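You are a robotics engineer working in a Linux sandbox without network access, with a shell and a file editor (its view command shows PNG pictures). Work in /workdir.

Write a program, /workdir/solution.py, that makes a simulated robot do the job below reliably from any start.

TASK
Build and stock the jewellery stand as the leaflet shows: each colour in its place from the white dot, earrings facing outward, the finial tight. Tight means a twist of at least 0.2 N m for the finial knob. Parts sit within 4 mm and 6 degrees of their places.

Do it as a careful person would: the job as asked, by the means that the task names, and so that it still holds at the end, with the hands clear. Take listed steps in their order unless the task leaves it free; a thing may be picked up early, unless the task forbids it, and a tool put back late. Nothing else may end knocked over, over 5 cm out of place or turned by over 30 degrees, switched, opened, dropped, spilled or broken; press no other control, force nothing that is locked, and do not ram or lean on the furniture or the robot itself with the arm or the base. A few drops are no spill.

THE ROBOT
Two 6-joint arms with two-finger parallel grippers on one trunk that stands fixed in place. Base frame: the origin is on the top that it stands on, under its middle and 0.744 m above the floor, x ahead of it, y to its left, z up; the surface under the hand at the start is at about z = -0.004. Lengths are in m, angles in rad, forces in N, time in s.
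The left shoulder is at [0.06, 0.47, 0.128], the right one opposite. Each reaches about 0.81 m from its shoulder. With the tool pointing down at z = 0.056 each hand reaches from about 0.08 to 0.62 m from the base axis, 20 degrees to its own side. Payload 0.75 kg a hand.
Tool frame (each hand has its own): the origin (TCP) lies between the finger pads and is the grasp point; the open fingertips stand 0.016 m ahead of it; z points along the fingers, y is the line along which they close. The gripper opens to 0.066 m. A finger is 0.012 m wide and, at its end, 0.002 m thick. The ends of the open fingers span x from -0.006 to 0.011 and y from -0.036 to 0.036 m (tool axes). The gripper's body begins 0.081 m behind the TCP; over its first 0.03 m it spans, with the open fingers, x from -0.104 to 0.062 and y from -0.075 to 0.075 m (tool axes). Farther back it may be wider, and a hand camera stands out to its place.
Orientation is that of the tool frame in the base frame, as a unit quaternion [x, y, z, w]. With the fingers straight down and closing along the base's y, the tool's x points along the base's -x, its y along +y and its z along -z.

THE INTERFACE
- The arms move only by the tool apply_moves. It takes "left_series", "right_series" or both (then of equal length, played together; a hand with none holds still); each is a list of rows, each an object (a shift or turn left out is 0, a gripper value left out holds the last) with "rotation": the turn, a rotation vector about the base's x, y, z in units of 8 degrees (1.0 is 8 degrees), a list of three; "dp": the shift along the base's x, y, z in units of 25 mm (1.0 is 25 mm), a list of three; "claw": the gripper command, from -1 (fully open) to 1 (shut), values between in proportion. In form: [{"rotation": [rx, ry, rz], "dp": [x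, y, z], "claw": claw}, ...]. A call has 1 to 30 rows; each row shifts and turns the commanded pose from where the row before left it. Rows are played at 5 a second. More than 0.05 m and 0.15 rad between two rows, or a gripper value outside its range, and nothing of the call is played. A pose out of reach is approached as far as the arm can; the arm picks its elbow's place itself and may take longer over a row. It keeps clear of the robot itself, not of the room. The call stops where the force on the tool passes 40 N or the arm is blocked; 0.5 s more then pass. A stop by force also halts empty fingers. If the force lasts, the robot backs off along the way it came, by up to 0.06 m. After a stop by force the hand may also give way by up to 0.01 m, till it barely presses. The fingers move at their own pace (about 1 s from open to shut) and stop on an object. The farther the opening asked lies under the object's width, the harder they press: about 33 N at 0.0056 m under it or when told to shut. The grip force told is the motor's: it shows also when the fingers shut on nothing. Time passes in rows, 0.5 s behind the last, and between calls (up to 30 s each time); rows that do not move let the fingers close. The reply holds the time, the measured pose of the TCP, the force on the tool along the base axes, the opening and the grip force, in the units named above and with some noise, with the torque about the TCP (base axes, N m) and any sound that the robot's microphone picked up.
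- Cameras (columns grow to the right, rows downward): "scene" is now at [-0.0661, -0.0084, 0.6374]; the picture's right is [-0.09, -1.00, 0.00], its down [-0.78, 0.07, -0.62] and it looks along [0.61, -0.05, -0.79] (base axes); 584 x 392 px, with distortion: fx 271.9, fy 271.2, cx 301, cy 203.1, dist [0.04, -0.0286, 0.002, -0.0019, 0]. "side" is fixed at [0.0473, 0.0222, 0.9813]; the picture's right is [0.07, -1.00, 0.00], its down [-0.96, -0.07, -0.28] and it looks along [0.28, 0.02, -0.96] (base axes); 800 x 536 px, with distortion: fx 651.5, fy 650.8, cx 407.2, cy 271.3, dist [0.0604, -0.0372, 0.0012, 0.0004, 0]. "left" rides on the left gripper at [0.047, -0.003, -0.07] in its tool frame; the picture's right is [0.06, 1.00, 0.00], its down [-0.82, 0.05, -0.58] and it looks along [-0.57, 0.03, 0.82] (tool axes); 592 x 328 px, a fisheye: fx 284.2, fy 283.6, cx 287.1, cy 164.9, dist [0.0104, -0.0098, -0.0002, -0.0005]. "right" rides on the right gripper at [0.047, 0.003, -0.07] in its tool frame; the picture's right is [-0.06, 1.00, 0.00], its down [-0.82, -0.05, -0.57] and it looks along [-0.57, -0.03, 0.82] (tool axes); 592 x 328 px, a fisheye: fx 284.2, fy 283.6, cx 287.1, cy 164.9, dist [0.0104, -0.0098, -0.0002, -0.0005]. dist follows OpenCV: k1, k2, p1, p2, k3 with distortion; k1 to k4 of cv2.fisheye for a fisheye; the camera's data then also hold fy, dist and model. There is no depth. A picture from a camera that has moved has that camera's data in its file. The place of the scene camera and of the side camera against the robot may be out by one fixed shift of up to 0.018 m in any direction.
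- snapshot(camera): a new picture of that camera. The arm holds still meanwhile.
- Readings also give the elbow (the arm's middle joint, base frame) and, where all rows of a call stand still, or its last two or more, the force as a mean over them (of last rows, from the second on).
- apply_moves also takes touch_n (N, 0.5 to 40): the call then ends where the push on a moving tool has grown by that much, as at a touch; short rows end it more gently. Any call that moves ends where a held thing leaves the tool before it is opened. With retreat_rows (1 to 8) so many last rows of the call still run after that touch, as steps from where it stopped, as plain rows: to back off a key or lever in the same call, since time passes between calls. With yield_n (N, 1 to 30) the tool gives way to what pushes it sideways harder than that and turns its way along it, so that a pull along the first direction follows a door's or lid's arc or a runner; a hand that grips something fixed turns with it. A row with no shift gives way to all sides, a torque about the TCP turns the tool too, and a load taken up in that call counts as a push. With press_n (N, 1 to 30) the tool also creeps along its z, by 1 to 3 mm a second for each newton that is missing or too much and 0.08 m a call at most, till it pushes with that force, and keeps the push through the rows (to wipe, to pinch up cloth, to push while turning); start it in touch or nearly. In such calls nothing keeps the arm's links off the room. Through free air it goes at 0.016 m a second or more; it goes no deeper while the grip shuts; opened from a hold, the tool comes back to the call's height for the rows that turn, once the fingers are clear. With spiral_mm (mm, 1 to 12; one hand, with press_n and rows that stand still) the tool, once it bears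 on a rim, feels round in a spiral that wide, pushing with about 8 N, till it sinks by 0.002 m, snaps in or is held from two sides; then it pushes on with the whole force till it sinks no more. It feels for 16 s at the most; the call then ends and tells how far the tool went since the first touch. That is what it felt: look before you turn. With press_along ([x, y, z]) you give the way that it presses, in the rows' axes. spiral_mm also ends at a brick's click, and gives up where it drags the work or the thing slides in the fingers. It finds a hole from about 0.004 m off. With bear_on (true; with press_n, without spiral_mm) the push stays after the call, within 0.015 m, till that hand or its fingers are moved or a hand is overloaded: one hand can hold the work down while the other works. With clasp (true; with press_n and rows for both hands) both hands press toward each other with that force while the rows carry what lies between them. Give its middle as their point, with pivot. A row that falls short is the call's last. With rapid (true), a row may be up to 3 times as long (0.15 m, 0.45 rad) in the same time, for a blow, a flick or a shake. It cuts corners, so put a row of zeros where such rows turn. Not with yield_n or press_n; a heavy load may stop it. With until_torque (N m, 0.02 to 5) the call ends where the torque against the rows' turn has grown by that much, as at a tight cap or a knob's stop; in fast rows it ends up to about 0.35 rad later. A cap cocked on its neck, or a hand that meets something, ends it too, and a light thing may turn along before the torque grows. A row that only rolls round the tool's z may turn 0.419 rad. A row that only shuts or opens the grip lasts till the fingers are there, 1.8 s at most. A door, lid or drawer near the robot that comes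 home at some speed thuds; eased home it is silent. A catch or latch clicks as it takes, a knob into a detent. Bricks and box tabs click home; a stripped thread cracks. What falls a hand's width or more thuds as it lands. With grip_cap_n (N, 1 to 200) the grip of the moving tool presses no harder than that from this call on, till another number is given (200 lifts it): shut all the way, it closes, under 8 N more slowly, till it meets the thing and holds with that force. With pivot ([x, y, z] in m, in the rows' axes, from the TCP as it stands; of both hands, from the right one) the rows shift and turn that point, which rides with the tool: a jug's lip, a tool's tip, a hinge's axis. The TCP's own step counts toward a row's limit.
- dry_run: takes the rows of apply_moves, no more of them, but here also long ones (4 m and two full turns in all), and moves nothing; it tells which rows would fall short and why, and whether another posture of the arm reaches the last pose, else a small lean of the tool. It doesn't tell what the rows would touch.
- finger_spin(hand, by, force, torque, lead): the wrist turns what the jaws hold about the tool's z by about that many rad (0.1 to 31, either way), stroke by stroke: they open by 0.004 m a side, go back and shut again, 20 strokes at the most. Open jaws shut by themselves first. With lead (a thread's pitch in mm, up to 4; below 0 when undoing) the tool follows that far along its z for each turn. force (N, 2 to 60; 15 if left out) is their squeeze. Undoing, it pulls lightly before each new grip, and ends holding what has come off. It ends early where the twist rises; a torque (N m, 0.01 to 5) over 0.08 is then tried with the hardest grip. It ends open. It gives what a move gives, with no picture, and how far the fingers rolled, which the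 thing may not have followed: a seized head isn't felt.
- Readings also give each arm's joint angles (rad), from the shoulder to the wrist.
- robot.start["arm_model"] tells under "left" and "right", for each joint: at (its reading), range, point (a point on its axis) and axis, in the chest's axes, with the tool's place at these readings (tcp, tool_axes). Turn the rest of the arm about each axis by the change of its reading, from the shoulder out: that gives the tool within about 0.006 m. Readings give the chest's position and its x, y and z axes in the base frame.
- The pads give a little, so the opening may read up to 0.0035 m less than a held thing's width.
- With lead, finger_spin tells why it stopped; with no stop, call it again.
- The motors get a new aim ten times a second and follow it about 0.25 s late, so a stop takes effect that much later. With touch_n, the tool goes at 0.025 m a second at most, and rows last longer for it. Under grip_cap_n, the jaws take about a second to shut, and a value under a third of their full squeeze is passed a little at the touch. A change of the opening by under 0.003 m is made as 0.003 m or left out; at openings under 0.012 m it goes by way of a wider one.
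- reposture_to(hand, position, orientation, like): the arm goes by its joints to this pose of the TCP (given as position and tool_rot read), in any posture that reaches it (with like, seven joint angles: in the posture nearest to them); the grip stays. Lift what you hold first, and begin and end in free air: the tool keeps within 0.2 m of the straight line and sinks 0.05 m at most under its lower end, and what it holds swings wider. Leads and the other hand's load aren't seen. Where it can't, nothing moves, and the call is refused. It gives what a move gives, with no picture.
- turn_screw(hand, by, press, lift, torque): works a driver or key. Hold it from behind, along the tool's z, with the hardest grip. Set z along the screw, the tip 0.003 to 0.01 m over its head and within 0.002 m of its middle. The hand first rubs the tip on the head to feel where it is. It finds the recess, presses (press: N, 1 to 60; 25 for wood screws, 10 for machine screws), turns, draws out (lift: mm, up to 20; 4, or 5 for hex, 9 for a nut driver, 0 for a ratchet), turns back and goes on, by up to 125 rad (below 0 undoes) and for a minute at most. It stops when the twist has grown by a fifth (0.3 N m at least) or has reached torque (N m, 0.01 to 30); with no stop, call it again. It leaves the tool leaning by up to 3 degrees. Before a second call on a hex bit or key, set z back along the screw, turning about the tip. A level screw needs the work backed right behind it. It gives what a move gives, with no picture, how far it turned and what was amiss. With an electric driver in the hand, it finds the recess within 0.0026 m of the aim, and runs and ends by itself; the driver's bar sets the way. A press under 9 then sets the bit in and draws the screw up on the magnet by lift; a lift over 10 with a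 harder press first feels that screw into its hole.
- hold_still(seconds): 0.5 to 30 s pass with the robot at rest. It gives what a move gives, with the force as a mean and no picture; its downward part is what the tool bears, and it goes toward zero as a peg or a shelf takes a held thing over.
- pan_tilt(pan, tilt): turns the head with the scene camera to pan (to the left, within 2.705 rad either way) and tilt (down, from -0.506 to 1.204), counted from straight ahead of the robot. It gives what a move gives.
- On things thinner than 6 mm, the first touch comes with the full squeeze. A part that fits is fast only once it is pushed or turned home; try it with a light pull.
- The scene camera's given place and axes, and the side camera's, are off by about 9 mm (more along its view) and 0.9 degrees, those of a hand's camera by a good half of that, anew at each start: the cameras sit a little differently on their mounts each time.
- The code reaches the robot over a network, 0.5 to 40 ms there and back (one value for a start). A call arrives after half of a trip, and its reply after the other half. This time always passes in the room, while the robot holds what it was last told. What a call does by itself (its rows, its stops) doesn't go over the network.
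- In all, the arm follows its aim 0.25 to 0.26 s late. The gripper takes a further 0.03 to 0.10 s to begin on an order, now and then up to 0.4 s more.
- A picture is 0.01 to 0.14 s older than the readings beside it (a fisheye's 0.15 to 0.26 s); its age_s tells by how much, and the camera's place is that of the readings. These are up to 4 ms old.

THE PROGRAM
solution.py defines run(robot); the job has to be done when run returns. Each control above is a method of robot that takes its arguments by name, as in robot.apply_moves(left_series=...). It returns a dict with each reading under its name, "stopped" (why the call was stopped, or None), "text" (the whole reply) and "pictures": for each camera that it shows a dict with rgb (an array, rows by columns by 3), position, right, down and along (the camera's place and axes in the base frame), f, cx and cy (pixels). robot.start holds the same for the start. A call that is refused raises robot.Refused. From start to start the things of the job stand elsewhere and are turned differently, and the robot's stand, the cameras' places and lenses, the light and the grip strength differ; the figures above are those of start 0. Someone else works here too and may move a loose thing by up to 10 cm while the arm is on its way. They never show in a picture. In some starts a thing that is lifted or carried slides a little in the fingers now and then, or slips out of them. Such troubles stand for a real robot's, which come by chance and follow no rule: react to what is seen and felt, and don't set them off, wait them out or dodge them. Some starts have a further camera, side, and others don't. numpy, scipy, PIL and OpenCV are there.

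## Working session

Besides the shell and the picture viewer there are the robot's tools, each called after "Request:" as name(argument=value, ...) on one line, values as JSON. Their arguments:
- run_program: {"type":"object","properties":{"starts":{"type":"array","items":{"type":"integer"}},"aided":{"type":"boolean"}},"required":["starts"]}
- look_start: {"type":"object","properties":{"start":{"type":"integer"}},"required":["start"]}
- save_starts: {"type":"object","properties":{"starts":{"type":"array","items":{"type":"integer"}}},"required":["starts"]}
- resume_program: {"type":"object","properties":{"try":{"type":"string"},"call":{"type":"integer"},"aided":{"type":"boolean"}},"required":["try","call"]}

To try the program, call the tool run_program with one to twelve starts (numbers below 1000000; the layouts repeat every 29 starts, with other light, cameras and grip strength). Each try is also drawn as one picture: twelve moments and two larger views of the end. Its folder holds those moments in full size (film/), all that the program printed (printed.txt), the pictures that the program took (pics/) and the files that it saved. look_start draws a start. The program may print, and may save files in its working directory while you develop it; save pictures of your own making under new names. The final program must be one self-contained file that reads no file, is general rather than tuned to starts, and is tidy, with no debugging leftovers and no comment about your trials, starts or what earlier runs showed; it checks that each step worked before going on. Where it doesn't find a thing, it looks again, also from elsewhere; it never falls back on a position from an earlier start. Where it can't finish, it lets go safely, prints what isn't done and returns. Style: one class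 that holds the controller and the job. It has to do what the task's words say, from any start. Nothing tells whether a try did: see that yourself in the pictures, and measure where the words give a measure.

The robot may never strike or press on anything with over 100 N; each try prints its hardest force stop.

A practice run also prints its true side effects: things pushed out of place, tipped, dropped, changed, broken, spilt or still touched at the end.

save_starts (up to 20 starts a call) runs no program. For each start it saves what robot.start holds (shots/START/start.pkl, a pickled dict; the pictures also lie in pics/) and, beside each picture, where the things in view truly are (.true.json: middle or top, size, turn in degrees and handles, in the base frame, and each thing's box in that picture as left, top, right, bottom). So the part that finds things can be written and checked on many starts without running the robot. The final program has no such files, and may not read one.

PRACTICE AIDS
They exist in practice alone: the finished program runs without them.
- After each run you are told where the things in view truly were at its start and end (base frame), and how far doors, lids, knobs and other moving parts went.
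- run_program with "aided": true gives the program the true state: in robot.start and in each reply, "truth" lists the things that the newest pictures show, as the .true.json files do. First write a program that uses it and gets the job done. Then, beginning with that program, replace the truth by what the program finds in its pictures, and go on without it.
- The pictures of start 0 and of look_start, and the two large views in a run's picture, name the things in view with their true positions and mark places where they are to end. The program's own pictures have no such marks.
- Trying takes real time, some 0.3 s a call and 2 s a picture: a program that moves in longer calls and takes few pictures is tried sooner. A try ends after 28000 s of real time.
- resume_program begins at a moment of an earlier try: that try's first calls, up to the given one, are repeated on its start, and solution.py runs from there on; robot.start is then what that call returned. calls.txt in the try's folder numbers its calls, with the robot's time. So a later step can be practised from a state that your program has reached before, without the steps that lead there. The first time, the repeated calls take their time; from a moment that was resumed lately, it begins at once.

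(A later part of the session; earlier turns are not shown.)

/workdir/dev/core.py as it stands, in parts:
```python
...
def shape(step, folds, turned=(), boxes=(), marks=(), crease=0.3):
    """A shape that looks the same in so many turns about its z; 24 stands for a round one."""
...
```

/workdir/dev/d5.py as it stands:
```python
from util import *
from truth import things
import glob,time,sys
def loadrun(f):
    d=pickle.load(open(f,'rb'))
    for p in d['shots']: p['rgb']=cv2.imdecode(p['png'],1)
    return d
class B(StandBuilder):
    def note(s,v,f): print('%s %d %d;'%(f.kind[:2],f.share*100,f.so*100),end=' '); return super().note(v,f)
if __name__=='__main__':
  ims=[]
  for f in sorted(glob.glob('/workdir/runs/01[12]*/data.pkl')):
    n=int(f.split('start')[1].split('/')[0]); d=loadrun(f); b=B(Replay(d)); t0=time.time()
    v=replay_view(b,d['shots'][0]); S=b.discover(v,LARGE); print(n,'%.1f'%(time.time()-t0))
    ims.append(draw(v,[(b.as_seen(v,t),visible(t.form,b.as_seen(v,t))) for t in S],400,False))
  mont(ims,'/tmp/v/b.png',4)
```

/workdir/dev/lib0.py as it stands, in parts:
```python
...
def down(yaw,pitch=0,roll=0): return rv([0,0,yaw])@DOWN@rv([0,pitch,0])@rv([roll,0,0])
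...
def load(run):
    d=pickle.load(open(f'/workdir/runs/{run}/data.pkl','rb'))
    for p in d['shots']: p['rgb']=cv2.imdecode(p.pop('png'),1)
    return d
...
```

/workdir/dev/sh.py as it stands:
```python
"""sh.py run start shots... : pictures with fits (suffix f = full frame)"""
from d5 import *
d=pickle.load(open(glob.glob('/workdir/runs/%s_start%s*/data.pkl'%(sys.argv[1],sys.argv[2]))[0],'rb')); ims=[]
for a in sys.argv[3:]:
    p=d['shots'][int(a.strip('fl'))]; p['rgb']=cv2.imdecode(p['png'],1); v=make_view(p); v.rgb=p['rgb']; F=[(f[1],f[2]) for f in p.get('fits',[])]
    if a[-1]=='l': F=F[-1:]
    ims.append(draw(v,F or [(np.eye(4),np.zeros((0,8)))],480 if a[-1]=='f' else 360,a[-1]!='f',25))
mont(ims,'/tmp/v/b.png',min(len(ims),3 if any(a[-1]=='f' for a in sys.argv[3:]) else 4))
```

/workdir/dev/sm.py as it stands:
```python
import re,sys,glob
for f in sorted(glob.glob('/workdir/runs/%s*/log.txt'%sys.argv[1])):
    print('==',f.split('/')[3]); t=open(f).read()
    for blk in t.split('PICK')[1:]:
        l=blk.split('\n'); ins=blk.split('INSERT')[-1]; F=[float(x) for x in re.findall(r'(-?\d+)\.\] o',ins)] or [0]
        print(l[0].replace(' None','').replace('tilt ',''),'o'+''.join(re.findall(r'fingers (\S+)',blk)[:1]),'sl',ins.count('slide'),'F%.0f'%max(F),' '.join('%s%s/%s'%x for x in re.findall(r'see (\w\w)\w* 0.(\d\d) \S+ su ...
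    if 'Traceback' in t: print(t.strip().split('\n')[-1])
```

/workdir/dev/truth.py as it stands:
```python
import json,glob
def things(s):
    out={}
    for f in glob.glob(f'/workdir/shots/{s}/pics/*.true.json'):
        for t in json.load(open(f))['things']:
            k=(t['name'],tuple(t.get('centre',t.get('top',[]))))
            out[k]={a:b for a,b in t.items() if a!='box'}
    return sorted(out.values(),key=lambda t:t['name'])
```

```bash
cd /workdir
grep -n "^59 \|^6[0-7] " runs/019_start17/log.txt | cut -c1-420; cd dev; python sm.py 015 | cut -c1-130; python sm.py 016 | cut -c1-130; python sm.py 017 | cut -c1-130
```

```text
74:59 t908   slide STOP [-3.1 -1.8  4. ] F [-4. -8. -6.] o24.1 rel [-1.1 -0.8  2.3] tilt 0.8
75:59 t908 M [0.14, -0.1, -0.06] stopped in row 3 (right hand): the torque grew by the amount asked; the commanded pose is now the measured one ['stopped in row 3 (right hand): the torque grew by the amount asked; the commanded pose is now the measured one']
76:60 t909   slide  [-0.1  0.5  5.6] F [-3. -5. -6.] o24.1 rel [-1.2  0.   7.8] tilt 1.1
77:61 t910   fingers 40.0 0.1
78:62 t910   see sign 0.31 len440 sur4.5 BAD [  0.4   0.6   0.4  -0.1  -0.  -12.3] #10
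79:63 t911   slide  [ 1.5 -0.4 13.9] F [-4. -8. -4.] o40.0 rel [ 1.6  0.7 14. ] tilt 1.9
80:64 t913   slide  [-1.5 -0.1 -1.8] F [1. 0. 2.] o40.0 rel [-1.6 -0.3 -1.5] tilt 0.4
81:65 t914   slide  [ 0.8 -0.2 -2.5] F [1. 4. 1.] o40.0 rel [ 0.8 -0.4 -2.2] tilt 0.3
82:66 t916   slide  [ 0.6  0.2 -2.1] F [-0. -0. -2.] o40.0 rel [ 0.6  0.  -1.8] tilt 0.2
83:67 t917   fingers 24.1 33.1
== 015_start0
 card green left -0 o5.0 sl 12 F4 ca81/0 ca80/0 ca77/0 ba80/1 ca51/3 ba76/1 ca56/1 ca74/2 ca85/1
 card blue left -0 o5.0 sl 13 F10 ca76/1 ca65/1 ca71/0 ba77/0 ca72/3 ba78/1 ca75/0 ca75/2 ca82/4
 card purple left -0 o2.5 sl 13 F11 ca72/2 ca76/0 ca54/0 ba68/2 ca80/1 ba24/3 ca77/0 ca06/0 ca83/1
 card yellow left -0 o5.0 sl 12 F12 ca88/2 ca67/3 ca65/1 ba65/0 ca56/3 ba72/1 ca52/1 ca53/2 ca71/2
 card orange left -0 o5.0 sl 12 F4 ca78/1 ca64/3 ca70/1 ba74/2 ca46/2 ba59/1 ca44/1 ca83/0 ca70/2
 card red left -0 o5.0 sl 10 F4 ca78/1 ca78/2 ca79/0 ba69/1 ca47/3 ba53/1 ca56/1 ca58/2 po70/1
 post right 30 o10.4 sl 12 F3 po61/2 po58/1 po60/1 ba64/1 po71/1 ba71/0 po68/0 po72/0 ti81/1
 tier left 10 o24.1 sl 9 F2 ti65/4 ti51/2 ti56/2 po00/0 ti72/1 po00/0 ti70/1 ti67/1
 cone left -10 o13.7 sl 12 F12 co50/1 co63/1 co62/1 ti78/4 co78/0 ti68/2 co71/0 co58/3
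 cone left -0 o13.7 sl 12 F4 co47/1 co49/1 co53/1 ti46/3 co57/0 ti58/1 co57/0 co58/0
 cone right -20 o13.7 sl 11 F5 co63/3 co62/2 co72/2 ti62/1 co75/1 ti67/1 co76/0 co66/1
 cone right 40 o13.7 sl 12 F3 co62/0 co62/0 co56/2 ti63/2 co66/0 ti67/1 co66/0 co69/1
 ring yellow right -0 o22.0 sl 12 F13 ri68/2 ri65/0 ri68/1 ri62/1 ri62/1 ri76/4
 ring yellow left -0 o22.0 sl 10 F14 ri68/3 ri46/3 ri34/4 ti61/2 ri63/2 ti54/1 ri65/0 ri49/0
 ring red right 20 o22.0 sl 12 F3 ri91/2 ri91/1 ri85/1 ti73/2 ri78/0 ti68/1 ri76/0 ri47/0
 ring teal left 10 o22.0 sl 12 F8 ri69/0 ri64/2 ri62/1 ti58/0 ri67/1 ti60/1 ri67/0 ri66/1
 ring white left 20 o21.6 sl 11 F3 ri82/1 ri63/3 ri60/2 ti67/2 ri75/2 ti44/2 ri80/1 ri37/0 si92/1
 sign left -10 o20.5 sl 9 F12 si86/1 si84/4 si74/4 po00/0 si86/1 po00/0 si84/1 si82/0
== 015_start21
 card green left -0 o5.0 sl 16 F8 ca83/0 ca78/0 ca80/0 ba86/3 ca55/2 ba79/2 ca47/0 ca76/2 ca89/1
 card blue left -0 o5.0 sl 13 F13 ca86/1 ca78/2 ca81/1 ba83/2 ca71/2 ba75/1 ca66/0 ca78/2 ca84/2
 card purple left -10 o5.0 sl 18 F3 ca82/0 ca76/0 ca70/0 ba84/0 ca77/2 ba78/1 ca76/2 ca82/2 ca91/1
 card yellow left -0 o5.0 sl 0 F0 ca91/1 ca74/1 ca66/0 ba77/0 ca62/3 ba59/2 ca59/1 ba75/1 ca45/0 ba58/2 ca65/0 ba73/1 ca39/0
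core.Unfinished: it does not go in
== 017_start17
 card green left -0 o2.6 sl 7 F9 ca75/1 ca75/0 ca75/0 ba82/1 ca76/1 ba78/0 ca74/0 ca72/3 ca80/1
 card blue left -0 o2.6 sl 25 F10 ca81/0 ca81/0 ca79/0 ba75/1 ca70/0 ba68/0 ca59/1 ba67/1 ca73/1 ca75/1 ca79/0
 card purple left -0 o2.6 sl 10 F10 ca79/0 ca79/1 ca68/0 ba72/0 ca69/1 ba67/0 ca63/1 ca16/2 po60/0
 post left -10 o10.1 sl 8 F7 po71/0 po64/0 po61/1 ba71/0 po66/1 ba73/0 po71/0 po78/0 ti78/0
 tier left -0 o22.9 sl 10 F3 ti76/1 ti64/1 ti62/0 po00/0 ti75/1 po00/0 ti75/0 ti55/1 si92/1
 sign right -20 o19.4 sl 10 F4 si92/1 si86/1 si81/2 po00/0 si79/0 po00/0 si86/1 si91/0
 finial right -20 o23.8 sl 4 F2 fi74/1 fi66/2 fi69/1
== 017_start21
 card green left -0 o sl 1 F0 ca72/5
',t.kind,t.colour,arm.name,'%.0f'%(np.arcsin(h[2,0])/DEG)); return super().pick(arm,t,h) o sl 0 F0 
core.Unfinished: it is not where it was seen
```

```bash
cd /workdir/dev; grep -n "PICK\|see\|INSERT" ../runs/017_start17/log.txt | head -24 | cut -c1-120
```

```text
2:89 t238   see card 0.77 len173 sur1.6  [-0.3  0.2  0.1 -0.3 -0.  -0.1] #37
3:89 t238 PICK card green left tilt -0
4:91 t242   see card 0.75 len189 sur1.2  [ 0.2  0.3 -0.1 -0.3  0.  -0.4] #38
6:93 t244   see card 0.75 len250 sur0.6  [ 0.1  0.1  0.1 -0.  -0.  -0. ] #39
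8:95 t246   see card 0.75 len262 sur0.5  [ 0.1  0.1  0.1  0.1 -0.   0.1] #40
11:97 t250 INSERT
12:99 t253   see base 0.82 len589 sur1.9  [-1.1 -0.7  0.2 -0.   0.1  0. ] #41
13:99 t253   see card 0.76 len179 sur1.1  [-0.9  0.2  0.5 -0.2  0.7 -0. ] #41
15:101 t255   see base 0.78 len615 sur0.5  [-0.1  0.1  0.  -0.   0.  -0. ] #42
16:101 t255   see card 0.74 len185 sur0.8  [ 0.2 -0.1  0.4  0.  -0.2  0.1] #42
24:109 t266   see card 0.72 len193 sur3.0  [-0.  -0.6  0.3  2.7  0.  -0. ] #43
26:111 t270   see card 0.80 len177 sur1.1  [0.3 0.1 0.5 0.3 0.1 0.3] #44
27:111 t270 PICK card blue left tilt -0
28:113 t273   see card 0.81 len258 sur0.9  [ 0.   0.1  0.1 -0.2 -0.1 -0.2] #45
32:117 t278   see card 0.81 len231 sur0.5  [ 0.  -0.1 -0.  -0.  -0.  -0.1] #46
36:121 t282   see card 0.79 len263 sur0.5  [-0.   0.1 -0.   0.1  0.   0. ] #47
39:123 t286 INSERT
40:125 t290   see base 0.75 len661 sur1.0  [-0.1  0.6 -0.4  0.  -0.   0. ] #48
41:125 t290   see card 0.70 len184 sur0.6  [-0.5 -0.4  0.1 -0.3  0.2  0.1] #48
45:129 t295   see base 0.68 len627 sur0.8  [ 0.1  0.   0.1 -0.1 -0.   0.1] #49
46:129 t295   see card 0.59 len190 sur1.6  [-1.4 -0.6  0.  -0.7  1.1 -0.1] #49
62:145 t318   see base 0.67 len629 sur1.3  [ 0.2 -0.1  0.1 -0.1 -0.   0. ] #50
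63:145 t318   see card 0.73 len184 sur1.5  [ 1.4  0.5  0.4  0.4 -1.  -0.1] #50
72:154 t331   see card 0.75 len201 sur1.1  [ 0.3 -0.1  0.6  0.2  0.7  0.2] #51
```

```bash
cd /workdir/dev; cat > raw.py <<'E'
"""raw.py run start x0 x1 y0 y1 zoom shots...: crops without overlay"""
from d5 import *
d=pickle.load(open(glob.glob('/workdir/runs/%s_start%s*/data.pkl'%(sys.argv[1],sys.argv[2]))[0],'rb')); x0,x1,y0,y1,z=map(float,sys.argv[3:8]); ims=[]
for a in sys.argv[8:]:
    p=d['shots'][int(a)]; im=cv2.imdecode(p['png'],1)[int(y0):int(y1),int(x0):int(x1)]
    ims.append(cv2.resize(np.ascontiguousarray(im[::-1,::-1] if p['cam']!='scene' else im),None,fx=z,fy=z,interpolation=cv2.INTER_CUBIC))
n=max(1,1500//ims[0].shape[1]); ims+=[ims[0]*0]*(-len(ims)%min(n,len(ims)))
cv2.imwrite('/tmp/v/b.png',np.vstack([np.hstack(ims[k:k+n]) for k in range(0,len(ims),n)])[...,::-1])
E
python raw.py 017 17 240 340 60 230 3 40 41 42 48 49
```

```text
(no output)
```

View /tmp/v/b.png

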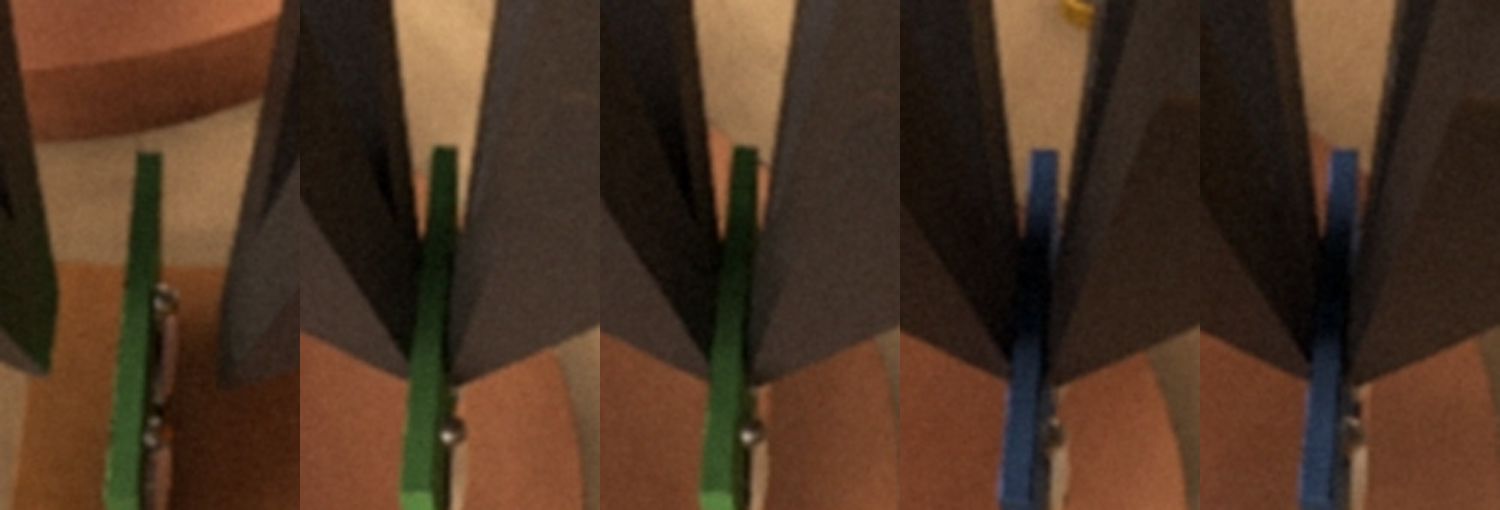

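```bash
cd /workdir/dev; python raw.py 017 17 240 340 0 200 3 40 41 42 48 49; cp /tmp/v/b.png /tmp/v/a.png; python sh.py 017 17 41l 42l 48l 49l
```

```text
(no output)
```

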